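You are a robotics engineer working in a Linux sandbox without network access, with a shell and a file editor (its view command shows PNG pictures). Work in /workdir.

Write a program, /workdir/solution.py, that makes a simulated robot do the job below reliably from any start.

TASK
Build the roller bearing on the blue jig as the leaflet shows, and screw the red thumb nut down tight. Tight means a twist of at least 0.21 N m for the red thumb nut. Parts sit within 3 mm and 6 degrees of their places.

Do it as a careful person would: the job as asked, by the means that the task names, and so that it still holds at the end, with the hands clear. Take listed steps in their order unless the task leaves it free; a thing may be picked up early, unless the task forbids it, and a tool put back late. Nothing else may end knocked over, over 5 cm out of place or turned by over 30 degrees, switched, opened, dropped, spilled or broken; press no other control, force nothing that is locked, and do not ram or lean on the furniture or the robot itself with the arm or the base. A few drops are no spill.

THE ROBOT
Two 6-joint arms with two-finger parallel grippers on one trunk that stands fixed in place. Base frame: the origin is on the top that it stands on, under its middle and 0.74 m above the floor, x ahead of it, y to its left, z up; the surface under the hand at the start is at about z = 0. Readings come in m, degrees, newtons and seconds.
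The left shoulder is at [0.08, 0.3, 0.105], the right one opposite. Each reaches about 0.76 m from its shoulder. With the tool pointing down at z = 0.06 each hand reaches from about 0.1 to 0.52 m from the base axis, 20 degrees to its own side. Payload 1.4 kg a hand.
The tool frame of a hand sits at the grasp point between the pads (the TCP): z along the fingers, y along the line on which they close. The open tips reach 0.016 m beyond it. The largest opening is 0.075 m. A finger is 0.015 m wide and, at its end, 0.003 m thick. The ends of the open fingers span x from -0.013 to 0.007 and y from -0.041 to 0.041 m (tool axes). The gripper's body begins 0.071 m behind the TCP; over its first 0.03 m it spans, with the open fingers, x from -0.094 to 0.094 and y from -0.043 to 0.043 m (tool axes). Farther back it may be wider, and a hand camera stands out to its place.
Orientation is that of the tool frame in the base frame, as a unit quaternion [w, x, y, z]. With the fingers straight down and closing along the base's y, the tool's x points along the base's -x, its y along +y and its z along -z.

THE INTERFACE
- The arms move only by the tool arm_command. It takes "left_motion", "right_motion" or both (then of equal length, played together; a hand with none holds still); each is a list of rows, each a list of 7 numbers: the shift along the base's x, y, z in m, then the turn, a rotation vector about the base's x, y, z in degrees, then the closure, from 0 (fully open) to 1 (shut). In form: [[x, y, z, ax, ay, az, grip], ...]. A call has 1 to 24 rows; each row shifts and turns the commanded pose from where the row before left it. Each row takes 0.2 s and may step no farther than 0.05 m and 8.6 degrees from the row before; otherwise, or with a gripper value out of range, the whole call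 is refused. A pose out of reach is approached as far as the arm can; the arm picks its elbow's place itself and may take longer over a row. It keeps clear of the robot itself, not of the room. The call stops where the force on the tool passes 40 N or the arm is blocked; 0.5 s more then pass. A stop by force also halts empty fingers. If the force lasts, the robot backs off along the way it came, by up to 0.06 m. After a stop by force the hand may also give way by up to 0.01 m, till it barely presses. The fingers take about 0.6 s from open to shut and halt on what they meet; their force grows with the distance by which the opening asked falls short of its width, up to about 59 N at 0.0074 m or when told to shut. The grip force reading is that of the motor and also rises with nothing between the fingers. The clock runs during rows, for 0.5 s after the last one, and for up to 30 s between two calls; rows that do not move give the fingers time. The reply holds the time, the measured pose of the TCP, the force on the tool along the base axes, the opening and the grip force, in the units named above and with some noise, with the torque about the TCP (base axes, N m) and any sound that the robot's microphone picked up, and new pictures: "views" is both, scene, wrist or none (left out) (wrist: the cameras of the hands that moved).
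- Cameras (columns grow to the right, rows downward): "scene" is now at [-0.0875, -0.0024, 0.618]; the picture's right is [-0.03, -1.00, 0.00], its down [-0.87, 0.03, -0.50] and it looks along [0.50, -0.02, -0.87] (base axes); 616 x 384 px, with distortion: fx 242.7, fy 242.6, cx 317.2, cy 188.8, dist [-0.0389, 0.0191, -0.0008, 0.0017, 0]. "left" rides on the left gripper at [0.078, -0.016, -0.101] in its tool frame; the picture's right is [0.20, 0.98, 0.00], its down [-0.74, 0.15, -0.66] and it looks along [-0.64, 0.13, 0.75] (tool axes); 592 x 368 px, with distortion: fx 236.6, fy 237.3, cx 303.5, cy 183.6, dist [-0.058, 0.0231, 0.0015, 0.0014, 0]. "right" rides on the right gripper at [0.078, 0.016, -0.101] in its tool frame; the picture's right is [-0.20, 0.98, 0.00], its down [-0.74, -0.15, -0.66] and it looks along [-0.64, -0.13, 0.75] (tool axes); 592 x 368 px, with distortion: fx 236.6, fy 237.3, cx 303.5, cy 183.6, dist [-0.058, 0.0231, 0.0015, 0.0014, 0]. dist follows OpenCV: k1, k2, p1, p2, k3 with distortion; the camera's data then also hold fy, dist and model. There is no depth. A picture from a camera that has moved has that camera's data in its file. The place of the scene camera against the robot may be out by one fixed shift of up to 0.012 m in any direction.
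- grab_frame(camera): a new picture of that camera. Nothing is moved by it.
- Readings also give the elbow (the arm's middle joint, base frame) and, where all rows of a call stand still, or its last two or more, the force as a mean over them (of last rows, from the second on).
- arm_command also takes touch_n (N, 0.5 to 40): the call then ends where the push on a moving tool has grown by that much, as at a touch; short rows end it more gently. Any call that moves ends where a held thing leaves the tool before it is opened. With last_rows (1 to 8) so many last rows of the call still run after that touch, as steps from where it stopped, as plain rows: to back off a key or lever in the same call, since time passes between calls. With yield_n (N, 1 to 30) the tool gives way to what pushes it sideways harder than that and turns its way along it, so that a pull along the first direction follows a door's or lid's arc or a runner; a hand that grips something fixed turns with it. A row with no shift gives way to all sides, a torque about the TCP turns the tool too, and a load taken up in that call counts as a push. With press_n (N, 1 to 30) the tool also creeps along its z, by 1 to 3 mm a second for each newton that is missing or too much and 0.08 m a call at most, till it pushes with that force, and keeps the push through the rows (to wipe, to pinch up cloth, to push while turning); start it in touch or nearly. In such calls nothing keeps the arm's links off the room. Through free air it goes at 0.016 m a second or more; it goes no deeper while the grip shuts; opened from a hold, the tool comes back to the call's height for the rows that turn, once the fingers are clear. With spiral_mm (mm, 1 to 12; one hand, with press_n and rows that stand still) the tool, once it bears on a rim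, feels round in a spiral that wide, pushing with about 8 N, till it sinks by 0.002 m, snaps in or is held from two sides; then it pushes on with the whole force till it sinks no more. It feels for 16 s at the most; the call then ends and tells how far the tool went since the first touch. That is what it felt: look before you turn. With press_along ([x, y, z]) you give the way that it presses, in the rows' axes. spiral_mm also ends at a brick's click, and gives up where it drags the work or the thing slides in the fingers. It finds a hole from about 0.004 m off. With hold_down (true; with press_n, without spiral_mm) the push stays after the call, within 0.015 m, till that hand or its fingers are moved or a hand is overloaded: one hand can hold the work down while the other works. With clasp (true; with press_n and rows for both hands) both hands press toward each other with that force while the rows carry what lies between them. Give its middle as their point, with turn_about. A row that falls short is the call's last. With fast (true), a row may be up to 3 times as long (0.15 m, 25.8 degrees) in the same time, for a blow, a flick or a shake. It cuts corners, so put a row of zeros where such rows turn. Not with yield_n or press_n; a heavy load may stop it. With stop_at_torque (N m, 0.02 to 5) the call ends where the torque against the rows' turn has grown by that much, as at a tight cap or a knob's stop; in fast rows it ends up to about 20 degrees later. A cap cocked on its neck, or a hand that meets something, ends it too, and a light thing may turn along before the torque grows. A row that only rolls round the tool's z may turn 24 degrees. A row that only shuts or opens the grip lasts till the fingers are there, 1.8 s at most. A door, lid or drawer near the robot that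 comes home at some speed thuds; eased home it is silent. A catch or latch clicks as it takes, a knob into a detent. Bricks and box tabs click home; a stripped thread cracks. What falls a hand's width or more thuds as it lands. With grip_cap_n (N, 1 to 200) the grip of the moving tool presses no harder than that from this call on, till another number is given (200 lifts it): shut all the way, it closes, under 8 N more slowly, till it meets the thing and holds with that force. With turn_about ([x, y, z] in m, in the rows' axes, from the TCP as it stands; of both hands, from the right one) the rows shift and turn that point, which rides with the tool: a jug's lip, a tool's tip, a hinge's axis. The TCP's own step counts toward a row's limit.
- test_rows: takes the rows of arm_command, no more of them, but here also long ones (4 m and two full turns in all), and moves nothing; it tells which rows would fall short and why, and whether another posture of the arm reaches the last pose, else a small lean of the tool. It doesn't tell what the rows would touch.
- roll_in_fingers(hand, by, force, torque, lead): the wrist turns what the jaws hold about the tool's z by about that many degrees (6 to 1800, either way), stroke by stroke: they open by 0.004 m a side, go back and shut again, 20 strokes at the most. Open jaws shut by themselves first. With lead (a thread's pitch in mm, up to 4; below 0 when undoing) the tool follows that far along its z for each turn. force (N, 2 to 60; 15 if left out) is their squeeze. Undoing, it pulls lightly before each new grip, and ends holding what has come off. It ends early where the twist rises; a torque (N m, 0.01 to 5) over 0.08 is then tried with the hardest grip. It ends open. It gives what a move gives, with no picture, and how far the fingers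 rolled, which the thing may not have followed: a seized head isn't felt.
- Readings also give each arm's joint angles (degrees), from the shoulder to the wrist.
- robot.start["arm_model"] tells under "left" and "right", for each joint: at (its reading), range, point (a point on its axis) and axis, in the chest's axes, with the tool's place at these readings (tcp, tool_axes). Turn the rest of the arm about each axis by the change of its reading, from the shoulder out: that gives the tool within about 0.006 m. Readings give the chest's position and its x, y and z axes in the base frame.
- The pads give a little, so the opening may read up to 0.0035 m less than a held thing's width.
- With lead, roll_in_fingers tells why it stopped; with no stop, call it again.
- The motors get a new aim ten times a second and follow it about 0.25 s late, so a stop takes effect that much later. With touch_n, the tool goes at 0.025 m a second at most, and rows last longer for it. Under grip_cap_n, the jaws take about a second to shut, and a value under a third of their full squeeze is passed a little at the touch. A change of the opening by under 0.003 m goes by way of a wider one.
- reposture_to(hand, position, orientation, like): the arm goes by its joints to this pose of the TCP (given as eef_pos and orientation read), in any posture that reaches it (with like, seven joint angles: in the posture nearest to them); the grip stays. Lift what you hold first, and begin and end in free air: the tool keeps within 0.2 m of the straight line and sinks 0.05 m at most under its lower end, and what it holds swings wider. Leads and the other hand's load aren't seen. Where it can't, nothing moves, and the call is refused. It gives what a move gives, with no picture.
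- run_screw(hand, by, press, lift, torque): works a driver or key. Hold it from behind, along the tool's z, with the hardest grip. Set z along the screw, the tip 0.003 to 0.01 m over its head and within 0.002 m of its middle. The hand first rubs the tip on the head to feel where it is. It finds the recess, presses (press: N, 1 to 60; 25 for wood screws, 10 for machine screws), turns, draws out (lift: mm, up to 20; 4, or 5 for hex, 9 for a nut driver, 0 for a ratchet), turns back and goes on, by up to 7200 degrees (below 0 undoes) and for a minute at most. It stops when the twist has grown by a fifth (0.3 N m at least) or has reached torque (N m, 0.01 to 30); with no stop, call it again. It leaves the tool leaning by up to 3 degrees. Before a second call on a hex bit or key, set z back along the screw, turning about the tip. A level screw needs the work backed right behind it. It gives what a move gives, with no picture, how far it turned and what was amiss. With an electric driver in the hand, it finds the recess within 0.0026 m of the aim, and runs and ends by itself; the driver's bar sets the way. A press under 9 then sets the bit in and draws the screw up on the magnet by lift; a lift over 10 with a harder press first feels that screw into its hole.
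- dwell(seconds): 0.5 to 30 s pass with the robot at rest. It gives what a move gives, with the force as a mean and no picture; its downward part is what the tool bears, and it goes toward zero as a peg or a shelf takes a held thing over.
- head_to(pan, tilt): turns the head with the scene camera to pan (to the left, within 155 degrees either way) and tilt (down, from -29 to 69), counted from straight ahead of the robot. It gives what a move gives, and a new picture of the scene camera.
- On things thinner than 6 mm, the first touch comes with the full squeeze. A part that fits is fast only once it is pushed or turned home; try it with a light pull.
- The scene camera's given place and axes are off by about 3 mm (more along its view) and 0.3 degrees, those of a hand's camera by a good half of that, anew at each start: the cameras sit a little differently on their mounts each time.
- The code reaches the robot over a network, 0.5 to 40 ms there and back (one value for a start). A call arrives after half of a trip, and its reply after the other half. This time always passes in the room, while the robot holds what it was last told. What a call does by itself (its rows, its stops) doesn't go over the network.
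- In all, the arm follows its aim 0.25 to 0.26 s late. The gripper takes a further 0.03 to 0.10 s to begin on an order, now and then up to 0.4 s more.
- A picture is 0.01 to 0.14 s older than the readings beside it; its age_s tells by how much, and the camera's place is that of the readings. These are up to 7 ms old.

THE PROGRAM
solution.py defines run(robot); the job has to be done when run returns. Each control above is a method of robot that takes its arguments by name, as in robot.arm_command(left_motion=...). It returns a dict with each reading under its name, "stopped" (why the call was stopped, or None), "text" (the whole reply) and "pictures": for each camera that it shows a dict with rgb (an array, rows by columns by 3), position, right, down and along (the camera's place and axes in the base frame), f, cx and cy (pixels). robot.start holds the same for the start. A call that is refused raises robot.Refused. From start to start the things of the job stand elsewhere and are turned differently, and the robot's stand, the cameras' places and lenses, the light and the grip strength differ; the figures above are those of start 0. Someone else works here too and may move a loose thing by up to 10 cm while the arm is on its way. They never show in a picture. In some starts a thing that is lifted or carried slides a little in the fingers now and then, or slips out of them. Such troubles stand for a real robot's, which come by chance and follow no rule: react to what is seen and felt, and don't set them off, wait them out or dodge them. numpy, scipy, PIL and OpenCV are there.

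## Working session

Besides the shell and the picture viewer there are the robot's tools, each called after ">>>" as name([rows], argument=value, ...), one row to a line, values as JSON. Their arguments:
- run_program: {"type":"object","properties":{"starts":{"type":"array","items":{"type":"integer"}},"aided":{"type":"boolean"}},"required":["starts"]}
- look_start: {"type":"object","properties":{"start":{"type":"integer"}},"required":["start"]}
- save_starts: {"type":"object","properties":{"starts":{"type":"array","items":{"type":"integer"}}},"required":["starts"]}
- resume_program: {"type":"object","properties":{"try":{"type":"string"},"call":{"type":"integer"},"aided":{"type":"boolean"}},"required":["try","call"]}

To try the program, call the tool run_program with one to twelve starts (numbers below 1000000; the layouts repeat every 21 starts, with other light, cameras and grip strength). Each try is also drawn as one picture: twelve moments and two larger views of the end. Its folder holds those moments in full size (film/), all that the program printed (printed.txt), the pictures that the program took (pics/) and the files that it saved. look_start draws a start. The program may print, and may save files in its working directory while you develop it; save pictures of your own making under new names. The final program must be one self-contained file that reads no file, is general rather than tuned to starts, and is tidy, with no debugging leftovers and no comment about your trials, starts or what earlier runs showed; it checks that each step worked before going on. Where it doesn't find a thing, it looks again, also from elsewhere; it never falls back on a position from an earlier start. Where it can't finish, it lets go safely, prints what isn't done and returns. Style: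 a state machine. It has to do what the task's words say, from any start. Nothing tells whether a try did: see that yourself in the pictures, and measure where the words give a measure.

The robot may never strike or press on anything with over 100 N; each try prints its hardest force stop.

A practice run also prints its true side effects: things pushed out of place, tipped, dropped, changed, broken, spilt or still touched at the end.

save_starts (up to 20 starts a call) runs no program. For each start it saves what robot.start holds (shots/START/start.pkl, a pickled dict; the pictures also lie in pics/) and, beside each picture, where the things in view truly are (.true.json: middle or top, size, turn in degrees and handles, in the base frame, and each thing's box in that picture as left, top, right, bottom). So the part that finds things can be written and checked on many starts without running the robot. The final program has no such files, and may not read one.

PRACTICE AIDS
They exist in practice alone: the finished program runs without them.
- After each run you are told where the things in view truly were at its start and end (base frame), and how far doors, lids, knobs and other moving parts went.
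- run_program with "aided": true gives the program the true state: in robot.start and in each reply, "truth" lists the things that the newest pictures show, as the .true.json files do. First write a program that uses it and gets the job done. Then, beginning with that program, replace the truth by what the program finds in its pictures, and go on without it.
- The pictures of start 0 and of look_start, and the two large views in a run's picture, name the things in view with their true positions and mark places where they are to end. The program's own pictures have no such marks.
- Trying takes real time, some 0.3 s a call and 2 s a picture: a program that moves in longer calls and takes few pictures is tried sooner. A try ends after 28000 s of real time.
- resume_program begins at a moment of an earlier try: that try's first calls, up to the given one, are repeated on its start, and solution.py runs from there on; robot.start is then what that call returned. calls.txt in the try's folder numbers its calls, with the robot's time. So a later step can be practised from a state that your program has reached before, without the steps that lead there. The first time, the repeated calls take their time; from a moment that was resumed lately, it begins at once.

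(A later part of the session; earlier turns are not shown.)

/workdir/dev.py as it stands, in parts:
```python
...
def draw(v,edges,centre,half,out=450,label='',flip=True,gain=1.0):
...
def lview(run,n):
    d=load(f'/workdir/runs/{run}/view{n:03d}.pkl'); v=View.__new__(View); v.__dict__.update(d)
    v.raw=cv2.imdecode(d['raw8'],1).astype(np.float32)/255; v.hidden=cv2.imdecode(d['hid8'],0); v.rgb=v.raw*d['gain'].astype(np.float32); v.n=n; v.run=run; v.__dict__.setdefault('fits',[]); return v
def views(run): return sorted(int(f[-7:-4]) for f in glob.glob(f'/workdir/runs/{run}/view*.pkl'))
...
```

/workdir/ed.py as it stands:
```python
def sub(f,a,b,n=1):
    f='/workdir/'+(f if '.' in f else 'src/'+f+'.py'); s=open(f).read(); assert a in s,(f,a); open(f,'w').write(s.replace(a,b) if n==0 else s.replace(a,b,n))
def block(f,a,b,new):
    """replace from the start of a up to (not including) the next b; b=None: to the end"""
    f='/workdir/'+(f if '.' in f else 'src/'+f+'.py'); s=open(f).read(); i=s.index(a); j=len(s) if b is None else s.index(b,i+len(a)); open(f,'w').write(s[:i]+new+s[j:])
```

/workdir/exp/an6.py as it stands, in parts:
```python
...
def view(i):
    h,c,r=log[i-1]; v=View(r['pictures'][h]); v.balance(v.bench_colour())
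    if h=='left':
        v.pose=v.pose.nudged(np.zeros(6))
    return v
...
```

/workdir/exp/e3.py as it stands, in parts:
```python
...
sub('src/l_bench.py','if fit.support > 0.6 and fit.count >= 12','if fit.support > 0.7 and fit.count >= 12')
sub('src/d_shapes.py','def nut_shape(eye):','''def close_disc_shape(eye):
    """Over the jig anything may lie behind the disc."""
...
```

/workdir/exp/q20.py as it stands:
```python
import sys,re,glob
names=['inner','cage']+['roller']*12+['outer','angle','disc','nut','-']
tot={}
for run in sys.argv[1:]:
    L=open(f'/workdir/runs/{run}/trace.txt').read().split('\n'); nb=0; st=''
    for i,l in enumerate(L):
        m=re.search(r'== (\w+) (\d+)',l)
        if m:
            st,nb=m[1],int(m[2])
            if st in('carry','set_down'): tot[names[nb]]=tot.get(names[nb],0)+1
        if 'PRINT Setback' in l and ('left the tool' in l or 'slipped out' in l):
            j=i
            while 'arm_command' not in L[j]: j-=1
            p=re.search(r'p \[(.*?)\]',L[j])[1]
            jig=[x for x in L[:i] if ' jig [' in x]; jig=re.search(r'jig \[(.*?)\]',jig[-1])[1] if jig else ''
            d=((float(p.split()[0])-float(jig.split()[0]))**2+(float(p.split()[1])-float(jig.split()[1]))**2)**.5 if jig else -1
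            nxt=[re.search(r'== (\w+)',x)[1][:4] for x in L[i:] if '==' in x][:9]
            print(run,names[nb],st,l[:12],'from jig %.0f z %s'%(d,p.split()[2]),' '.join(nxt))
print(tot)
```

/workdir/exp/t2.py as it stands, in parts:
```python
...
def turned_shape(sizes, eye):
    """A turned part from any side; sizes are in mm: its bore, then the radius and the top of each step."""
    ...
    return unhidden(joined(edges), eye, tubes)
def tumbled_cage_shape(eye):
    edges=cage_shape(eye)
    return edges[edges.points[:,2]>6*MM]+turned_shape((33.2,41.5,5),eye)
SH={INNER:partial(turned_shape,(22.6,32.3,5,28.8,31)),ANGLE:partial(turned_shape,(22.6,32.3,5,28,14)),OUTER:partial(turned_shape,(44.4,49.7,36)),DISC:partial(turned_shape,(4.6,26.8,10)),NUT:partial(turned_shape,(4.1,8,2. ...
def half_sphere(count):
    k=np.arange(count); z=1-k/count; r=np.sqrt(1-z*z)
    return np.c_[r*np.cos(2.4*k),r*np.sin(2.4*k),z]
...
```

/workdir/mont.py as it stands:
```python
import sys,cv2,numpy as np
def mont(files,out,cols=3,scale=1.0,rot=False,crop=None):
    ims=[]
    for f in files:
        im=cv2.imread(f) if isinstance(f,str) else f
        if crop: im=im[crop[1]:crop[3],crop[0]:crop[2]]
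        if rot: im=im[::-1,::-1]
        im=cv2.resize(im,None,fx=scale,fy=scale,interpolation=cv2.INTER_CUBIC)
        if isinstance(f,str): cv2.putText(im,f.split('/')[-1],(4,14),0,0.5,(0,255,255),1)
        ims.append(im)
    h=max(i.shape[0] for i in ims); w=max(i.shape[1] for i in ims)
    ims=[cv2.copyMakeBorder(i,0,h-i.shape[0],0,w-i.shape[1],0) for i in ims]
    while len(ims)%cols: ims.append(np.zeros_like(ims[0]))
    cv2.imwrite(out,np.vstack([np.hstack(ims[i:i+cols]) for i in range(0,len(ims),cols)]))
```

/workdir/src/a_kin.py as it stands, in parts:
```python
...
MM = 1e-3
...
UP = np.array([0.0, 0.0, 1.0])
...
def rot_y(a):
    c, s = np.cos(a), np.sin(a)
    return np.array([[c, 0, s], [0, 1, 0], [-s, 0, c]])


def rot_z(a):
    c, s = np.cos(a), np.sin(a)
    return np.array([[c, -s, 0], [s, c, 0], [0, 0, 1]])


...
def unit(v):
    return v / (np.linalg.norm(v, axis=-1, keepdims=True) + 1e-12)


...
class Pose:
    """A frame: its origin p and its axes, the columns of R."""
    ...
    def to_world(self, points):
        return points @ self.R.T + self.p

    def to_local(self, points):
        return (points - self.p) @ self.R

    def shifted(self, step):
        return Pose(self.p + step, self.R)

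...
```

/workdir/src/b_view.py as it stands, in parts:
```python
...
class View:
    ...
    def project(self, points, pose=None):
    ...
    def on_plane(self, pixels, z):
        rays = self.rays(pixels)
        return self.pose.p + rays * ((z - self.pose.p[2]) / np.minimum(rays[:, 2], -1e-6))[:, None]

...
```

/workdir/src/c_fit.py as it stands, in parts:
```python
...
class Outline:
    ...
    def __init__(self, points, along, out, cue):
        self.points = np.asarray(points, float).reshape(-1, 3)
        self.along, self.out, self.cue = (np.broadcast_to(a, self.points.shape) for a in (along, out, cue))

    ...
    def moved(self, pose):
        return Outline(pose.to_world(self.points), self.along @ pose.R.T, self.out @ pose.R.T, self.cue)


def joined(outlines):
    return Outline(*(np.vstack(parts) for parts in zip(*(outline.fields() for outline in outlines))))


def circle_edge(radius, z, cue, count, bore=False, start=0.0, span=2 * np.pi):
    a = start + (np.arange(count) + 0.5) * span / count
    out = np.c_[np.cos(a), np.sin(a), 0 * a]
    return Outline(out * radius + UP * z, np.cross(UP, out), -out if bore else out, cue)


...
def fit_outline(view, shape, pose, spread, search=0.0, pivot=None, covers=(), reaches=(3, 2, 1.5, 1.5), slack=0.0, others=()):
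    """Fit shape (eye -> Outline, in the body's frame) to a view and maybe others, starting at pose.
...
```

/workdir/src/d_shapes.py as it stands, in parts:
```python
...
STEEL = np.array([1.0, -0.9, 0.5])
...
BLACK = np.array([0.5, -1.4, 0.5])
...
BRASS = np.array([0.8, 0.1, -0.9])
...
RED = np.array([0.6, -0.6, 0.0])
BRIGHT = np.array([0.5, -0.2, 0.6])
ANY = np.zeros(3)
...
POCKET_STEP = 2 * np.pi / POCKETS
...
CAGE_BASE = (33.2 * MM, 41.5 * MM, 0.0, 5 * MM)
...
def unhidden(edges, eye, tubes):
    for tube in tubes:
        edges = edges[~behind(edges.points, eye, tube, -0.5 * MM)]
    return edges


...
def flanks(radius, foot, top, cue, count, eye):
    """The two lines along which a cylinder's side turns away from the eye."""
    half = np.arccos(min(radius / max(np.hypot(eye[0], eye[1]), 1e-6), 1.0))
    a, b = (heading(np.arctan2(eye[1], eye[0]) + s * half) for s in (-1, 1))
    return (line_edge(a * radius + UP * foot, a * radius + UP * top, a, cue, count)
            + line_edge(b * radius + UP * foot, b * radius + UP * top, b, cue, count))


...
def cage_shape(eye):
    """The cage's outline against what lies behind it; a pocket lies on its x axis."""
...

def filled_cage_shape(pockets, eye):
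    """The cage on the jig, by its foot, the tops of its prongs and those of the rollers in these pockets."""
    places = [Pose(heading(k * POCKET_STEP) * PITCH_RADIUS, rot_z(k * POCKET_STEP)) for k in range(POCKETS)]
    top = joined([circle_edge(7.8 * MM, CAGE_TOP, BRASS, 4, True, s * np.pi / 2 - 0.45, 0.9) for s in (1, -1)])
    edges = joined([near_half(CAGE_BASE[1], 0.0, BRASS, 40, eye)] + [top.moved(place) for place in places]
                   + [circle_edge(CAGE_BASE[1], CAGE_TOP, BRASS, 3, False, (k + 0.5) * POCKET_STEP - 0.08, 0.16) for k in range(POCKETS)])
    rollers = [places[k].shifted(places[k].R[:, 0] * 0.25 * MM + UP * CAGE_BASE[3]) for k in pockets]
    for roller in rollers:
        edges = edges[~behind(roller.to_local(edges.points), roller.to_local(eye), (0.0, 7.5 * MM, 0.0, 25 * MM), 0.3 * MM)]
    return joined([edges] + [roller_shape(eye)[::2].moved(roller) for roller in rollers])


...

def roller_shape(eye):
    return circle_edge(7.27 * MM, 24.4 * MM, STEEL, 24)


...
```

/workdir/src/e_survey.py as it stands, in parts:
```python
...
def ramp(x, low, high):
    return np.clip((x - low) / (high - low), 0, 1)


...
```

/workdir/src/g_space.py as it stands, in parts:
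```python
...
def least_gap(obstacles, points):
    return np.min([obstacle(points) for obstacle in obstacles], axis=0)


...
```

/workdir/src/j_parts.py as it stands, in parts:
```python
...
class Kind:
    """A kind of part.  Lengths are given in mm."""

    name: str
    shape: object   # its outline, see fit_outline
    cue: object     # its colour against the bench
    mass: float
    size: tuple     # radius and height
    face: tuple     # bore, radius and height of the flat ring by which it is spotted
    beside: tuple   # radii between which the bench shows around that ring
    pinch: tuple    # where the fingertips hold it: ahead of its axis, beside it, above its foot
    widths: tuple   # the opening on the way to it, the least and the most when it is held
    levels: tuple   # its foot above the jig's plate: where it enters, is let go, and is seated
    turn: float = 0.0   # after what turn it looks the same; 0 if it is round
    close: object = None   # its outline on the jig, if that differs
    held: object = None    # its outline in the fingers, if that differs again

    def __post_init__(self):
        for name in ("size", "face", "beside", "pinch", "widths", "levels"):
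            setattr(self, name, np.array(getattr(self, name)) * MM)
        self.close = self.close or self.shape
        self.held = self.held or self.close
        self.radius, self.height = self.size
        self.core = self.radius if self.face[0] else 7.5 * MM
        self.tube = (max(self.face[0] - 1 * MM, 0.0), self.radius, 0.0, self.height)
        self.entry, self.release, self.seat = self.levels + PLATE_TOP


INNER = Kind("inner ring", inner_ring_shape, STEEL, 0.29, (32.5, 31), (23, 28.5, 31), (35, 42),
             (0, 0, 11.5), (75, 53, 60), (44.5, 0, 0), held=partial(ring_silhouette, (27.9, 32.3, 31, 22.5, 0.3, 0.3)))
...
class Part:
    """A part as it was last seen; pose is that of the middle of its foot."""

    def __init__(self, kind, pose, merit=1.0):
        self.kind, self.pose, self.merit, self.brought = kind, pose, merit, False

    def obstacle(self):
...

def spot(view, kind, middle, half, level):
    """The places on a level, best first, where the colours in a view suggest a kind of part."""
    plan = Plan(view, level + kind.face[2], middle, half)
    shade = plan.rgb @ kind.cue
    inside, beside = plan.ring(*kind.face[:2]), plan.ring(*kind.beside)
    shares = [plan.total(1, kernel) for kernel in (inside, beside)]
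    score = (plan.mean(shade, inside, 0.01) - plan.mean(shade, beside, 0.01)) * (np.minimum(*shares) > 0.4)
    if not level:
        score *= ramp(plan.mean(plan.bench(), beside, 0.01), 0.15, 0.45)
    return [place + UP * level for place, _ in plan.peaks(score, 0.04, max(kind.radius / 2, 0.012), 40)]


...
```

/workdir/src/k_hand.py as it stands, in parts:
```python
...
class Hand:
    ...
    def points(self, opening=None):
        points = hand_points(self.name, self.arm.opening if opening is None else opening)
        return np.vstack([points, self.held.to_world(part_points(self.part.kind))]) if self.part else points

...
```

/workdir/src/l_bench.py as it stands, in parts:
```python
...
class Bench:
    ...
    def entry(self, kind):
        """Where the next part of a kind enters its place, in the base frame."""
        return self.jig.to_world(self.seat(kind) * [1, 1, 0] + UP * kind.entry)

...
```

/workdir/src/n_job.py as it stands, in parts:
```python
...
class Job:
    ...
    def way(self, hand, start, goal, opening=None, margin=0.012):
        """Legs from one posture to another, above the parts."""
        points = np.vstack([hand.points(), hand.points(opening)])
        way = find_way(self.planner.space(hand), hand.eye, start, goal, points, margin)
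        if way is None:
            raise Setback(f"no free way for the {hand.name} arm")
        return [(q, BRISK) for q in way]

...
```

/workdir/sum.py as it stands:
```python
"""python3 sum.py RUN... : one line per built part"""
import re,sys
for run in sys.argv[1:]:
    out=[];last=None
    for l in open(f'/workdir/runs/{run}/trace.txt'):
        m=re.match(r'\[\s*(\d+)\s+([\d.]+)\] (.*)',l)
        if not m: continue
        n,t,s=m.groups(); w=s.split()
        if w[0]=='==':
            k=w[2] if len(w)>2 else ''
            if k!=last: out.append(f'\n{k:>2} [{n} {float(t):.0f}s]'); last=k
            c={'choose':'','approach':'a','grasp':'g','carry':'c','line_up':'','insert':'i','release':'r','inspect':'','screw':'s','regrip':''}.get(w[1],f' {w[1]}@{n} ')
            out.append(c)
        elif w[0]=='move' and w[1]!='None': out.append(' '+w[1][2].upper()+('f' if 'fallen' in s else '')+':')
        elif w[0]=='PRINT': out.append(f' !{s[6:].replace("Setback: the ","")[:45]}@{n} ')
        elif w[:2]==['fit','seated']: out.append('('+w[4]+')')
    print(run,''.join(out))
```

```bash
cd /workdir && python3 exp/q20.py $(ls runs | grep -E '^0(2[5-9]|3|40)' | while read r; do [ -f runs/$r/trace.txt ] && echo $r; done) | grep -v roller\  ; python3 sum.py $(ls runs | grep ^041) | grep -v '^ *\(2\|3\|4\|5\|6\|7\|8\|9\|10\|11\|12\|13\) ' | cut -c1-260 | grep -E 'start|practice'; grep -h LANDED runs/041*/trace.txt | head -30
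```

```text
029_start105 angle carry [491 1152.2] from jig 110 z 114.1 reco choo appr gras carr line inse line inse
029_start105 angle carry [607 1372.8] from jig 125 z 122.3 reco choo appr gras carr line inse line inse
029_start105 angle insert [638 1420.5] from jig 6 z 81.3 reco insp choo appr gras reco choo appr choo
029_start105 nut carry [679 1505.0] from jig 162 z 99.2 reco choo sear surv choo appr gras carr line
032_start129 cage carry [ 42  113.4] from jig 23 z 110.6 reco insp pres choo appr gras carr line inse
034_start110 outer carry [295  689.7] from jig 259 z 136.6 reco choo appr gras carr line inse rele insp
034_start112 inner carry [149  589.0] from jig -1 z 108.5 reco choo sear choo sear choo sear choo sear
035_start112 cage carry [ 43  137.4] from jig 106 z 131.5 reco choo appr gras carr line inse rele insp
037_start106 nut set_down [322  799.5] from jig 171 z 75.8 reco choo appr gras carr line inse line inse
037_start112 inner carry [ 20   95.7] from jig -1 z 137.6 reco choo sear surv choo appr gras carr line
037_start124 disc carry [330  754.7] from jig 113 z 123.9 reco choo appr gras carr line inse line inse
038_start113 outer set_down [ 54  231.5] from jig 105 z 297.7 reco choo sear choo sear choo sear choo appr
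039_start117 cage set_down [ 34  117.2] from jig 168 z 25.6 reco choo appr gras carr line inse rele insp
039_start129 cage carry [ 51  133.8] from jig 43 z 123.1 reco insp pres choo sear surv choo appr gras
040_start141 disc carry [373 1008.8] from jig 107 z 122.1 reco choo appr gras carr line inse rele insp
040_start144 angle carry [327  788.2] from jig 205 z 114.8 reco choo appr gras carr reco choo sear choo
040_start144 angle carry [334  803.2] from jig 132 z 117.1 reco choo sear choo sear choo sear choo sear
040_start148 cage carry [ 40  114.4] from jig 29 z 113.5 reco insp pres choo sear surv choo sear choo
040_start8 inner carry [ 42  158.3] from jig -1 z 94.6 reco choo appr gras carr line inse rele insp
{'roller': 790, 'inner': 69, 'cage': 70, 'outer': 77, 'angle': 61, 'disc': 58, 'nut': 59}
041_start0 
14 [57 165s] L:agc !Setback: slipped out (practice)@66  recover@66 (0.06) press@68  L:a search@73  survey@73  L:a search@79  L:agc !outer ring has shifted in the fingers@90  recover@90  set_down@90  L:agcir(0.81) press@102  search@108  search@109  search@110  
041_start1 
15 [58 163s] L:agc !Setback: slipped out (practice)@63  recover@63 (0.33) press@65  search@68  survey@68  search@72  search@74  L:agc !angle ring has shifted in the fingers@81  recover@81  set_down@81  L:agc !angle ring has shifted in the fingers@89  recover@8
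16 [117 310s] L:agc !Setback: slipped out (practice)@123  recover@123 (0.89)
17 [125 329s] R:ag set_down@137  L:ag !fingers did not get down beside the thumb nut@145  recover@145  L:ag !fingers did not get down beside the thumb nut@149  recover@149  search@150  survey@150  L:agc !Setback: slipped out (practice)@164  recover@164 (0.04) 
041_start10 
 0 [0 0s] survey@0  L:agc !Setback: slipped out (practice)@20  recover@20 (0.00) press@22  search@25  survey@25  search@29  search@31  search@32  search@33  search@34  search@35  search@36  search@37 
041_start11 
 0 [0 0s] survey@0  L:agc !Setback: slipped out (practice)@27  recover@27 (0.00) press@29  search@32  survey@32  search@36  search@38  search@39  search@40  search@41  search@42  search@43  search@44 
041_start12 
 1 [31 97s] L:agc !Setback: slipped out (practice)@37  recover@37 (0.92)
14 [39 116s] L:agc !Setback: slipped out (practice)@44  recover@44 (0.16) press@46  search@49  survey@49  search@53  search@55  search@56  search@57  search@58  search@59  search@60  search@61 
041_start13 
 0 [0 0s] survey@0  L:agc !Setback: slipped out (practice)@21  recover@21 (0.00) press@23  L:agcir(0.86)
 1 [39 126s] L:a L:agc !Setback: slipped out (practice)@45  recover@45 (0.05) press@47  search@50  survey@50  search@54  search@56  search@57  search@58  search@59  search@60  search@61  search@62 
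041_start2 
14 [51 142s] R:agc !Setback: slipped out (practice)@56  recover@56 (0.08) press@58  search@61  survey@61  R:a search@67  search@68  search@69  search@70  search@71  R:a search@74  search@75  search@76 
041_start3 
 1 [31 102s] L:agc !Setback: slipped out (practice)@36  recover@36 (0.00) press@38  search@41  survey@41  search@45  search@47  search@48  search@49  search@50  search@51  search@52  search@53 
041_start5 
 0 [0 0s] survey@0  L:agc !Setback: slipped out (practice)@21  recover@21 (0.06) press@23  search@26  survey@26  search@30  search@32  search@33  search@34  search@35  search@36  search@37  search@38 
041_start6 
14 [50 150s] L:agc !Setback: slipped out (practice)@63  recover@63 (0.13) press@65  search@68  survey@68  search@72  search@74  search@75  search@76  search@77  search@78  search@79  search@80 
041_start7 
 1 [27 93s] L:agc !Setback: slipped out (practice)@35  recover@35 (0.01) press@37  search@40  survey@40  search@44  search@46  search@47  search@48  search@49  search@50  search@51  search@52 
041_start9 
 0 [0 0s] survey@0  L:agc !Setback: slipped out (practice)@21  recover@21 (0.00) press@23  search@26  survey@26  search@30  search@32  search@33  search@34  search@35  search@36  search@37  search@38 
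[ 67  186.4] LANDED outer ring unseen
[ 64  178.5] LANDED angle ring unseen
[124  327.7] LANDED clamp disc unseen
[165  458.5] LANDED thumb nut unseen
[ 21   79.0] LANDED inner ring unseen
[ 28   88.9] LANDED inner ring unseen
[ 38  115.2] LANDED cage unseen
[ 45  134.2] LANDED outer ring unseen
[ 22   82.6] LANDED inner ring unseen
[ 46  148.4] LANDED cage unseen
[ 57  156.8] LANDED outer ring unseen
[ 37  118.4] LANDED cage unseen
[ 22   81.1] LANDED inner ring unseen
[ 64  176.2] LANDED outer ring unseen
[ 36  113.7] LANDED cage unseen
[ 22   82.1] LANDED inner ring unseen
```

```bash
cd /workdir && cat exp/q21.py; python3 exp/q21.py $(ls runs | grep ^041)
```

```text
# crops of dropped parts
import sys,re; sys.path.insert(0,'/workdir')
from dev import *
NAME={'inner ring': 'ribbed inner ring', 'cage': 'brass cage', 'outer ring': 'wide outer ring', 'angle ring': 'thin angle ring', 'clamp disc': 'clamp disc', 'thumb nut': 'red thumb nut'}
ims=[]
for run in sys.argv[1:]:
    L=open(f'/workdir/runs/{run}/trace.txt').read()
    for m in re.finditer(r'\[ *(\d+) +[\d.]+\] DROP (.*?) want',L):
        n,k=int(m[1]),m[2]; got=[]
        for i in [i for i in views(run) if i>n][:8]:
            v=lview(run,i)
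            if v.kind is not None: break
            T=v.truth['things'] if isinstance(v.truth,dict) else v.truth
            t=[t for t in T if t['name']==NAME[k]]
            if t and v.shows(v.project(np.array(t[0]['centre'])[None]),20).all(): got.append((np.linalg.norm(v.pose.p-t[0]['centre']),i,v,t[0]))
        if not got: print(run,k,'unseen'); continue
        t=got[0][3]; print(run,n,k,(np.array(t['centre'])-got[0][2].jig.p).round(3),'tilt',t['tilt'],t['foot_top_z'],len(got))
        got.sort(key=lambda g:g[0])
        for g in (got*2)[:2]: ims.append(draw(g[2],[],g[3]['centre'],0.075,260,f'{run[4:]} {g[1]} t{g[3]["tilt"]}'))
mont(ims,'v/a.png',6)
041_start0 64 outer ring [0.086 0.052 0.029] tilt 1 [0.009, 0.049] 7
041_start1 61 angle ring [0.029 0.128 0.007] tilt 180 [0.0, 0.014] 5
041_start1 clamp disc unseen
041_start1 thumb nut unseen
041_start10 18 inner ring [-0.002  0.096  0.031] tilt 98 [-0.012, 0.073] 6
041_start11 25 inner ring [0.087 0.039 0.023] tilt 164 [-0.003, 0.048] 7
041_start12 35 cage [-0.004 -0.001  0.025] tilt 0 [0.012, 0.039] 6
041_start12 42 outer ring [0.012 0.079 0.036] tilt 24 [-0.003, 0.075] 7
041_start13 19 inner ring [0.08  0.13  0.016] tilt 0 [0.0, 0.031] 4
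041_start13 43 cage [-0.051 -0.102  0.041] tilt 90 [-0.009, 0.091] 4
041_start2 54 outer ring [0.038 0.079 0.031] tilt 1 [0.012, 0.051] 6
041_start3 34 cage [-0.015  0.125  0.013] tilt 180 [0.0, 0.027] 5
041_start5 19 inner ring [-0.035  0.043  0.028] tilt 0 [0.012, 0.043] 8
041_start6 61 outer ring [-0.013 -0.013  0.045] tilt 19 [0.01, 0.081] 7
041_start7 33 cage [0.027 0.089 0.042] tilt 91 [-0.017, 0.1] 5
041_start9 19 inner ring [0.199 0.058 0.03 ] tilt 98 [-0.009, 0.069] 3
```

View /workdir/v/a.png

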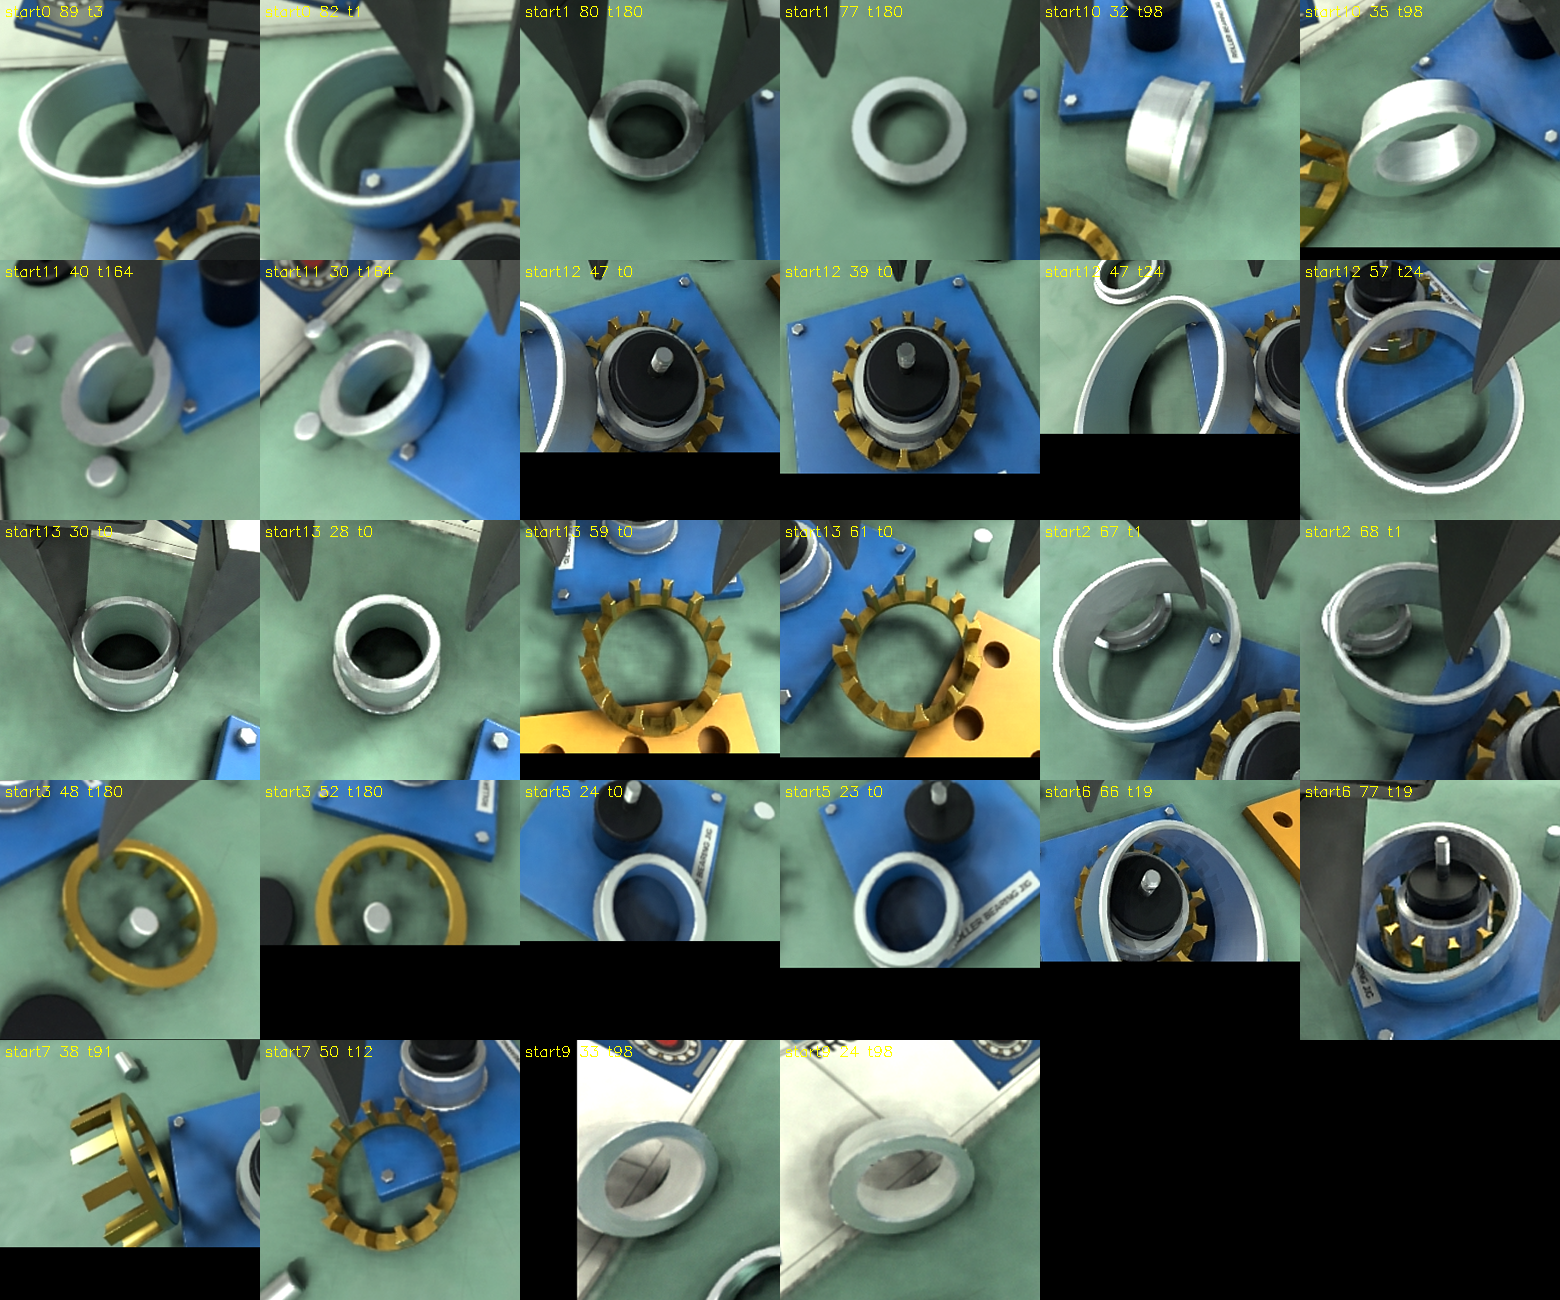

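```bash
cd /workdir && python3 exp/q20.py $(ls runs | grep -E '^0(2[5-9]|3|40)' | while read r; do [ -f runs/$r/trace.txt ] && echo $r; done) | grep 'roller ' ; for r in $(ls runs | grep -E '^0(3[4-9]|40)'); do echo -n "$r: "; grep -h -E 'PRINT (Not|The)|hook stop' runs/$r/trace.txt | cut -c1-70 | tr '\n' ' '; echo; done | grep -v 'is built'; python3 exp/t3.py $(ls runs | grep ^041) | cut -c1-200
```

```text
027_start105 roller carry [276  636.1] from jig 97 z 107.4 reco choo appr choo appr gras set_ choo appr
034_start110 roller carry [ 97  237.4] from jig 36 z 129.7 reco insp pres choo appr gras carr line inse
037_start106 roller carry [212  563.4] from jig 194 z 119.9 reco choo appr gras carr line inse rele insp
039_start129 roller carry [131  325.6] from jig 37 z 117.7 reco insp pres choo appr gras carr line inse
039_start8 roller set_down [210  597.9] from jig 374 z 88.1 reco choo appr gras set_ choo appr gras set_
040_start134 roller carry [235  560.5] from jig 35 z 119.7 reco insp pres choo appr gras carr line inse
040_start141 roller set_down [184  449.7] from jig 214 z 86.2 reco choo appr gras set_ choo appr gras carr
040_start146 roller carry [244  556.8] from jig 179 z 129.7 reco choo sear surv choo sear choo sear choo
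034_start112: [469 1356.0] hook stop 
035_start112: [441 1185.3] PRINT Not done: angle ring, clamp disc, thumb nut 
035_start116: [538 1351.5] hook stop 
035_start117: [372 1355.2] hook stop 
035_start129: [414 1350.1] hook stop 
036_start112: 
036_start3: 
037_start117: [311 1029.9] PRINT Not done: roller, outer ring, angle ring, clamp dis 
038_start113: [ 87  352.7] hook stop 
038_start8: [ 67  271.9] hook stop 
039_start8: [556 1312.5] PRINT Not done: roller, roller, roller, outer ring, angle 
040_start148: [141  638.0] PRINT Not done: cage, roller, roller, roller, roller, rol 
041_start0 outer ring 68 true tilt 1 | coarse [(0.4, 2), (0.29, 4), (0.27, 6)] | fit 0.73 n427 err [ 1.  1. -1.] tilt 1 3.1s 0.3s
041_start0 outer ring 73 true tilt 1 | coarse [(0.34, 2), (0.28, 2), (0.22, 8)] | fit 0.65 n370 err [1. 1. 0.] tilt 1 2.9s 0.3s
041_start0 outer ring 80 true tilt 3 | coarse [(0.25, 4), (0.2, 5), (0.17, 8)] | fit 0.57 n291 err [-5.  2. -2.] tilt 1 2.8s 0.3s
041_start1 angle ring 65 true tilt 180 | coarse [(0.46, 1), (0.36, 4), (0.34, 5)] | fit 0.84 n315 err [1. 1. 0.] tilt 179 3.4s 0.2s
041_start1 angle ring 75 true tilt 180 | coarse [(0.41, 1), (0.36, 4), (0.3, 6)] | fit 0.82 n281 err [1. 1. 1.] tilt 179 3.2s 0.3s
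041_start10 inner ring 22 true tilt 98 | coarse [(0.2, 3), (0.15, 139), (0.14, 9)] | fit 0.79 n278 err [-1.  1.  0.] tilt 98 3.5s 0.2s
041_start10 inner ring 33 true tilt 98 | coarse [(0.14, 133), (0.13, 3), (0.12, 112)] | fit 0.74 n225 err [-1.  1.  0.] tilt 99 3.4s 0.2s
041_start11 inner ring 29 true tilt 164 | coarse [(0.26, 3), (0.25, 7), (0.22, 102)] | fit 0.64 n263 err [-0.  1.  1.] tilt 163 3.4s 0.3s
041_start11 inner ring 38 true tilt 164 | coarse [(0.23, 3), (0.19, 4), (0.18, 9)] | fit 0.67 n262 err [ 1.  1. -1.] tilt 164 3.5s 0.3s
041_start11 inner ring 40 true tilt 164 | coarse [(0.25, 4), (0.2, 3), (0.19, 6)] | fit 0.71 n257 err [ 1.  1. -1.] tilt 165 3.5s 0.3s
041_start12 cage 39 true tilt 0 | coarse [(0.2, 149), (0.19, 114), (0.17, 118)] | fit 0.32 n352 err [  22. -147.   24.] tilt 114 4.1s 2.6s
041_start12 cage 47 true tilt 0 | coarse [(0.12, 107), (0.1, 80), (0.1, 100)] | fit 0.26 n169 err [-58.  64.  34.] tilt 86 4.2s 2.3s
041_start12 outer ring 46 true tilt 24 | coarse [(0.25, 3), (0.19, 7), (0.18, 6)] | fit 0.69 n333 err [4. 1. 0.] tilt 26 2.8s 0.2s
041_start12 outer ring 55 true tilt 24 | coarse [(0.24, 4), (0.21, 7), (0.2, 6)] | fit 0.79 n381 err [4. 1. 0.] tilt 23 2.4s 0.2s
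041_start12 outer ring 57 true tilt 24 | coarse [(0.23, 3), (0.19, 7), (0.17, 7)] | fit 0.77 n322 err [ 3.  0. -0.] tilt 26 2.5s 0.2s
041_start13 inner ring 23 true tilt 0 | coarse [(0.29, 3), (0.25, 3), (0.23, 12)] | fit 0.83 n374 err [-0.  2. -1.] tilt 1 3.2s 0.2s
041_start13 cage 47 true tilt 0 | coarse [(0.12, 2), (0.12, 3), (0.1, 51)] | fit 0.51 n475 err [ 2.  0. -0.] tilt 1 3.8s 2.5s
041_start2 outer ring 58 true tilt 1 | coarse [(0.33, 8), (0.29, 11), (0.26, 12)] | fit 0.71 n422 err [ 2. 11. -0.] tilt 2 2.7s 0.3s
041_start2 outer ring 67 true tilt 1 | coarse [(0.23, 11), (0.21, 9), (0.18, 11)] | fit 0.79 n373 err [ 1. 10.  0.] tilt 2 2.7s 0.2s
041_start3 cage 47 true tilt 180 | coarse [(0.34, 1), (0.3, 21), (0.28, 22)] | fit 0.82 n743 err [1. 1. 0.] tilt 179 4.0s 2.5s
041_start3 cage 49 true tilt 180 | coarse [(0.33, 1), (0.28, 21), (0.27, 23)] | fit 0.75 n604 err [ 1.  1. -0.] tilt 180 4.3s 2.6s
041_start5 inner ring 23 true tilt 0 | coarse [(0.26, 2), (0.24, 4), (0.23, 0)] | fit 0.84 n319 err [ 1.  0. -1.] tilt 0 3.8s 0.3s
041_start5 inner ring 32 true tilt 0 | coarse [(0.25, 4), (0.21, 2), (0.21, 3)] | fit 0.76 n312 err [ 0.  1. -0.] tilt 0 3.6s 0.3s
041_start5 inner ring 34 true tilt 0 | coarse [(0.22, 2), (0.21, 5), (0.2, 2)] | fit 0.74 n289 err [ 0.  1. -0.] tilt 0 3.6s 0.3s
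041_start6 outer ring 65 true tilt 19 | coarse [(0.21, 2), (0.2, 0), (0.17, 4)] | fit 0.86 n327 err [ 0.  1. -1.] tilt 18 3.1s 0.3s
041_start6 outer ring 74 true tilt 19 | coarse [(0.19, 0), (0.17, 3), (0.14, 6)] | fit 0.69 n307 err [-0.  1.  0.] tilt 20 2.8s 0.2s
041_start6 outer ring 76 true tilt 19 | coarse [(0.18, 0), (0.17, 3), (0.15, 5)] | fit 0.78 n322 err [ 1.  0. -1.] tilt 19 2.9s 0.2s
041_start7 cage 37 true tilt 91 | coarse [(0.15, 8), (0.13, 139), (0.13, 201)] | fit 0.40 n328 err [ 5.  3. -1.] tilt 90 4.2s 2.6s
041_start7 cage 46 true tilt 12 | coarse [(0.11, 142), (0.11, 37), (0.11, 168)] | fit 0.24 n158 err [10. 15. 45.] tilt 45 4.0s 2.3s
041_start9 inner ring 24 true tilt 98 | coarse [(0.23, 269), (0.2, 5), (0.19, 92)] | fit 0.73 n245 err [2. 2. 0.] tilt 99 3.3s 0.2sgrep: runs/036_start112/trace.txt: No such file or directory
grep: runs/036_start3/trace.txt: No such file or directory
```

```bash
cd /workdir && python3 sum.py 041_start1 | tail -1 | cut -c1-700; cat > exp/t4.py <<'E'
from dev import *
ims=[]
for n in [i for i in views('041_start1') if i>150][:14]:
    v=lview('041_start1',n)
    red=(v.rgb@RED>0.15)&(v.rgb[...,1]<0.35)
    lab,k=ndimage.label(red)
    if not k: continue
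    sizes=ndimage.sum(red,lab,range(1,k+1)); cy,cx=ndimage.center_of_mass(red,lab,1+int(np.argmax(sizes)))
    c=v.on_plane(np.array([[cx,cy]]),0.01)[0]
    ims.append(draw(v,[],c,0.035,300,f'{n} {v.phase}'))
mont(ims,'v/a.png',5)
E
python3 -c "exec(open('exp/t4.py').read())"
```

```text
17 [125 329s] R:ag set_down@137  L:ag !fingers did not get down beside the thumb nut@145  recover@145  L:ag !fingers did not get down beside the thumb nut@149  recover@149  search@150  survey@150  L:agc !Setback: slipped out (practice)@164  recover@164 (0.04) press@166  !thumb nut stands proud of its place@178  recover@178  search@179  search@180  search@181  search@182  search@183  search@184  search@185  search@186 
```

View /workdir/v/a.png

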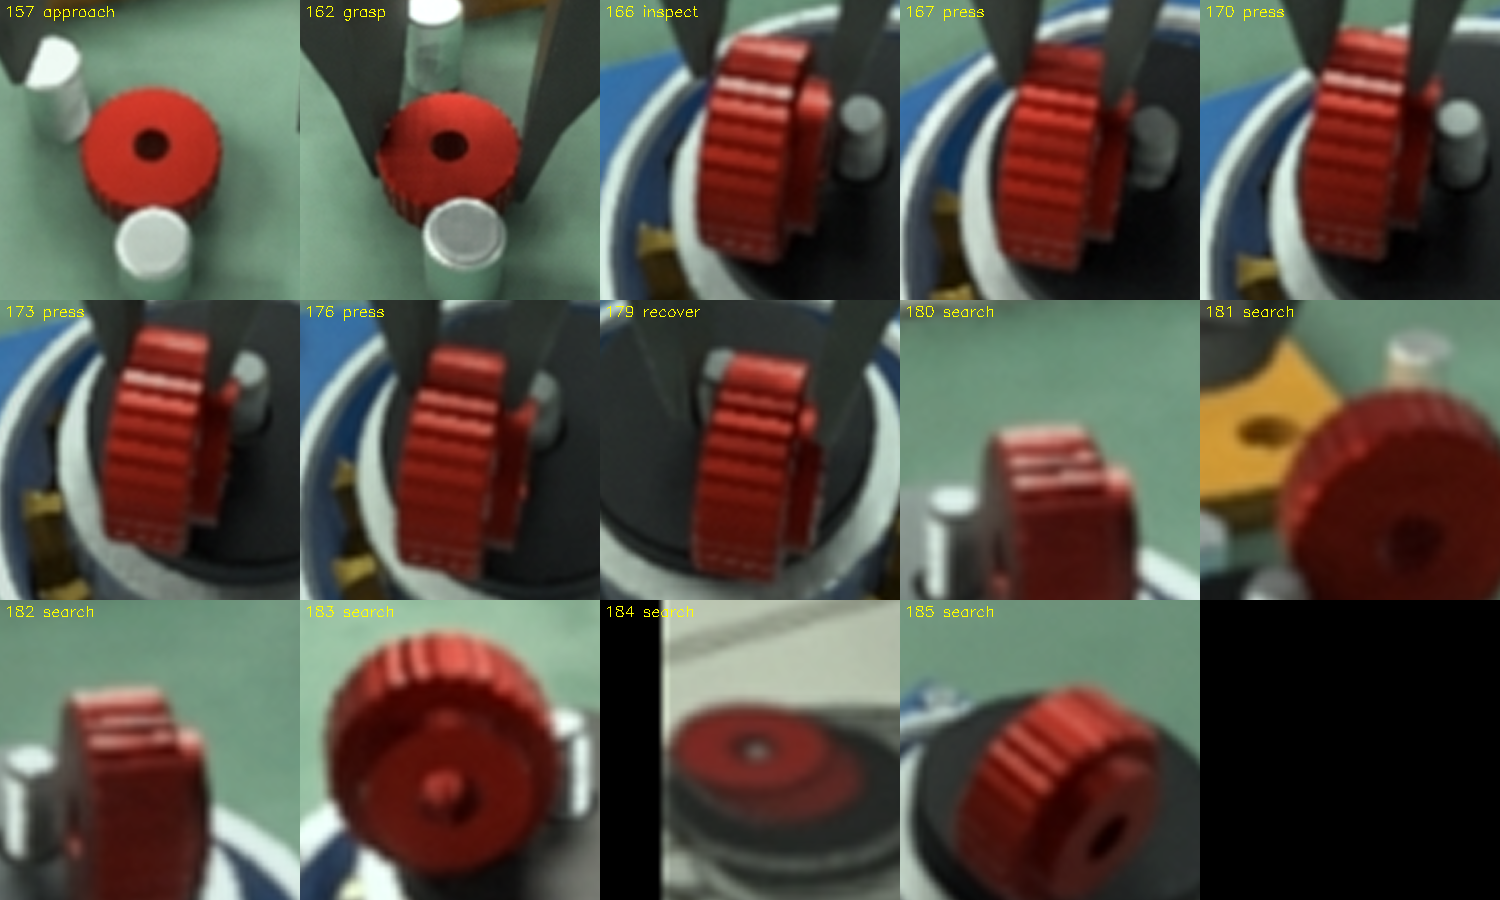

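```bash
cd /workdir && cp -r src bak/src_j && cat src/f_body.py && grep -n "def upright" -A4 src/*.py && grep -n "def ramp" -A3 src/*.py && cat > src/j_tumble.py <<'E'


# --------------------------------------------------------------------------
# Finding a part that has tumbled and may lie any way, on anything
# --------------------------------------------------------------------------

CELL, HUNTING_GROUND = 3 * MM, 0.14
EDGE_WAYS = sphere_points(80)[:40]


def edge_votes(view, cue, cells):
    """How well a view bears out an edge along each of EDGE_WAYS through each of the cells."""
    pixels = view.project(cells.reshape(-1, cells.shape[2], 3)).astype(np.float32)
    slope = np.dstack(np.gradient(cv2.GaussianBlur(view.rgb @ cue, (0, 0), 0.7)))
    strength = ramp(np.linalg.norm(slope, axis=2), 0.003, 0.02) * (cv2.dilate(view.hidden, None) == 0)
    along, rays = unit(slope) * [1, -1], (np.mgrid[:view.width, :view.height].T - view.middle) / view.focal
    votes = [strength * ((unit(way[:2] - way[2] * rays) * along).sum(2) ** 8 - 0.27) for way in EDGE_WAYS @ view.pose.R]
    return np.array([cv2.remap(cv2.GaussianBlur(vote.astype(np.float32), (0, 0), 0.8), pixels, None, cv2.INTER_LINEAR)
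                     for vote in votes]).reshape(-1, *cells.shape[:3])


def likely_poses(views, kind, middle, things):
    """The poses near middle, best first, in which a part would show the edges that views show outside the things."""
    pad = int(np.hypot(kind.radius, kind.height / 2) / CELL) + 2
    size = np.array([2 * HUNTING_GROUND, 2 * HUNTING_GROUND, kind.seat + 0.02]) // CELL
    cells = np.moveaxis(np.indices((size + 2 * pad).astype(int)), 0, -1) * CELL + (middle - HUNTING_GROUND - pad * CELL) * [1, 1, 0]
    votes, gaps = sum(edge_votes(view, kind.cue, cells) for view in views) / len(views), least_gap(things, cells)
    votes[:, gaps < 1.5 * MM], votes[:, gaps < -3 * MM] = 0.0, -0.5
    found = []
    for axis in sphere_points(300)[:150 if kind in (OUTER, DISC) else 300]:
        lean = np.arccos(axis[2])
        pose = lying(kind, rot_z(np.arctan2(axis[1], axis[0])) @ rot_y(lean))
        edges = joined([turned_shape(kind.profile, pose.to_local(view.pose.p - middle)) for view in views]).moved(pose)
        edges = edges[np.linspace(0, len(edges) - 1, 90).astype(int)]
        corners, ways = np.round(edges.points / CELL) + [pad, pad, 0], np.abs(edges.along @ EDGE_WAYS.T).argmax(1)
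        scores = sum(votes[way, i:x, j:y, k:z] for way, (i, j, k, x, y, z) in zip(ways, np.c_[corners, corners + size].astype(int)))
        found.append((scores.max(), pose.shifted(cells[pad:, pad:][np.unravel_index(scores.argmax(), scores.shape)])))
    return [pose for _, pose in sorted(found, key=lambda entry: -entry[0])]


def fit_tumbled(views, kind, pose, covers, doubt):
    """The part of a kind that the views show in about that pose, with the share of its edges found as its merit."""
    spread = np.kron(np.eye(2), pose.R) * doubt * [1, 1, 1, 40, 40, 20 if kind.turn else 0.02]
    fit = fit_outline(views[0], kind.tumbled, pose, spread, pivot=pose.to_world(UP * kind.height / 2), covers=covers,
                      reaches=(4, 3, 2, 2), slack=0.8 * MM, others=views[1:])
    return Part(kind, fit.pose, fit.support * min(1, fit.count * MM / (1.5 * kind.radius * len(views))), tumbled=True)
E
cat > exp/e61.py <<'E'
from ed import *
sub('d_shapes','def roller_shape(eye):','''def turned_shape(profile, eye):
    """A turned part from any side; its profile holds the bore, then the radius and the top of each step."""
    bore, radii, tops = profile[0], profile[1::2], profile[2::2]
    tubes = [(bore, radius, foot, top) for radius, foot, top in zip(radii, [0.0, *tops], tops)]
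    edges = [circle_edge(bore, z, ANY, int(bore / (0.7 * MM)), bore=True) for z in (0.0, tops[-1])]
    for _, radius, foot, top in tubes:
        edges += [circle_edge(radius, z, ANY, int(radius / (0.7 * MM))) for z in (foot, top)]
        edges.append(flanks(radius, foot, top, ANY, int((top - foot) / (4 * MM)), eye))
    return unhidden(joined(edges), eye, tubes)


def roller_shape(eye):''')
sub('j_parts','''    turn: float = 0.0 ''','''    profile: tuple = ()   # see turned_shape
    turn: float = 0.0 ''')
sub('j_parts','"widths", "levels"):','"widths", "levels", "profile"):')
sub('j_parts','''
    def __post_init__''','''    tumbled: object = None   # its outline from any side, if that is more than its profile

    def __post_init__''')
sub('j_parts','''        self.radius, self.height = self.size''','''        self.tumbled = self.tumbled or partial(turned_shape, self.profile)
        self.radius, self.height = self.size''')
block('j_parts','INNER = Kind','KINDS = ','''INNER = Kind("inner ring", inner_ring_shape, STEEL, 0.29, (32.5, 31), (23, 28.5, 31), (35, 42), (0, 0, 11.5), (75, 53, 60),
             (44.5, 0, 0), (22.6, 32.3, 5, 28.8, 31), held=partial(ring_silhouette, (27.9, 32.3, 31, 22.5, 0.3, 0.3)))
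CAGE = Kind("cage", cage_shape, BRASS, 0.15, (41.5, 27), (32, 43, 12), (54, 62), (27.4, 0, 9), (75, 57, 67),
            (5, 0, 0), (33.2, 41.5, 5), POCKET_STEP, tumbled=tumbled_cage_shape)
ROLLER = Kind("roller", roller_shape, STEEL, 0.035, (7.5, 25), (0, 6, 25), (11, 17), (0, 0, 15.5), (32, 10, 16),
              (28, 17.5, 5), held=held_roller_shape)
OUTER = Kind("outer ring", outer_ring_shape, STEEL, 0.47, (50, 36), (45, 49.5, 36), (53, 59), (-4, 47.2, 20), (26, 1.5, 8),
             (30, 12, 0), (44.4, 49.7, 36), held=partial(ring_silhouette, (50, 50, 36, 44.3, 0.9, 1.1)))
ANGLE = Kind("angle ring", angle_ring_shape, STEEL, 0.14, (32.5, 14), (23, 30, 12), (36, 43), (0, 0, 6.8), (75, 50, 66),
             (44.5, 31, 31), (22.6, 32.3, 5, 28, 14), held=partial(ring_silhouette, (27.7, 32.5, 14, 22.5, 0.25, 0.75)))
DISC = Kind("clamp disc", disc_shape, BLACK, 0.17, (27, 10), (6, 23, 8), (32, 38), (0, 0, 2.2), (72, 48, 55),
            (69, 45, 45), (4.6, 26.8, 10), close=close_disc_shape, held=held_disc_shape)
NUT = Kind("thumb nut", nut_shape, RED, 0.03, (15, 16), (5, 14, 12), (24, 30), (0, 0, 3.5), (50, 26, 34),
           (69, 60, 55), (4.1, 11, 4.5, 14.9, 16), close=close_nut_shape)
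FALLEN = Kind("fallen roller", fallen_roller_shape, BRIGHT, 0.035, (14, 15), (0, 7, 13), (17, 23), (0, 0, 2), (36, 10, 27),
              (0, 0, 0), turn=np.pi)
''')
sub('j_parts','''    def __init__(self, kind, pose, merit=1.0):
        self.kind, self.pose, self.merit, self.brought = kind, pose, merit, False
''','''    def __init__(self, kind, pose, merit=1.0, tumbled=False):
        self.kind, self.pose, self.merit, self.tumbled, self.brought = kind, pose, merit, tumbled, False
''')
sub('j_parts','def spot(','''def lying(kind, R):
    """The pose of a part that is turned by R and lies with its middle above the origin."""
    middle = kind.radius * np.hypot(*R[:2, 2]) + kind.height / 2 * abs(R[2, 2])
    return Pose(UP * middle - R[:, 2] * kind.height / 2, R)


def spot(''')
sub('d_shapes','def filled_cage_shape','''def tumbled_cage_shape(eye):
    edges = cage_shape(eye)
    return edges if eye[2] > 0.05 else edges[edges.points[:, 2] > 6 * MM] + turned_shape(np.delete(CAGE_BASE, 2), eye)


def filled_cage_shape''')
E
python3 -c "exec(open('exp/e61.py').read())"
```

```text
# --------------------------------------------------------------------------
# The robot's own body
# --------------------------------------------------------------------------

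TRUNK_FOOT, TRUNK_RADIUS = 0.054, 0.026
TRUNK_AXIS = np.array([(0.005, 0.0, 0.08), (-0.13, 0.0, 0.45)])
MOUNT_HALF, MOUNT_TOP = np.array([0.035, 0.101]), 0.058   # the block that each arm stands on
CAMERA_BLOCK = block((0.05, 0.1), (-0.035, 0.035), (-0.135, -0.085))
SPHERE = unit(np.array([(a, b, c) for a in (-1, 0, 1) for b in (-1, 0, 1) for c in (-1, 0, 1) if a or b or c], float))


def arm_capsules(hand, q):
    """The links from the bench to the hand as (end, end, radius)."""
    tool, (shoulder, elbow, wrist, swivel) = arm_chain(hand, q)
    along = (elbow - shoulder) / UPPER_ARM
    bulge = rot_z(q[0]) @ rot_y(q[1] + q[2]) @ (UP * FOREARM[2])
    return [(shoulder - along * 0.012, shoulder + along * 0.044, 0.041), (shoulder, elbow, 0.033), (elbow, elbow + bulge, 0.056),
            (elbow + bulge, wrist, 0.04), (wrist, swivel, 0.046), (swivel, swivel + tool.R[:, 2] * 0.06, 0.04)]


def hide_hand(view, tool, opening, margin=2):
    for corners in finger_blocks(opening) + [HAND_BODY]:
        view.hide(tool.to_world(corners), margin)


def hide_arm(view, hand, q, opening):
    for a, b, radius in arm_capsules(hand, q):
        view.hide(np.vstack([end + SPHERE * max(radius, 0.043) for end in (a, b)]), 1)
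    tool = forward(hand, q)
    hide_hand(view, tool, opening, 4)
    view.hide(tool.to_world(np.vstack([CAMERA_BLOCK, HAND_BODY[HAND_BODY[:, 2] < -0.1]])))


def hide_stand(view):
    """The trunk, and the plates on which the arms stand."""
    view.hide(SPHERE * [0.062, 0.062, 0.02] + UP * 0.02)
    view.hide(np.vstack([SPHERE * 0.03 + end for end in TRUNK_AXIS]))
    for hand in SIDE:
        foot = arm_base(hand) * [1, 1, 0]
        view.hide(block((-0.04, 0.04), (-0.103, 0.103), (0, 0.005)) + foot, 1)
        view.hide(np.vstack([SPHERE * [0.05, 0.05, 0.02] + foot + UP * level for level in (0.02, 0.1)]), 1)
src/e_survey.py:75:def upright(pose, z=0.0):
src/e_survey.py-76-    return Pose([pose.p[0], pose.p[1], z], rot_z(pose.yaw))
src/e_survey.py-77-
src/e_survey.py-78-
src/e_survey.py-79-def find_jig(view):
src/e_survey.py:8:def ramp(x, low, high):
src/e_survey.py-9-    return np.clip((x - low) / (high - low), 0, 1)
src/e_survey.py-10-
src/e_survey.py-11-
```

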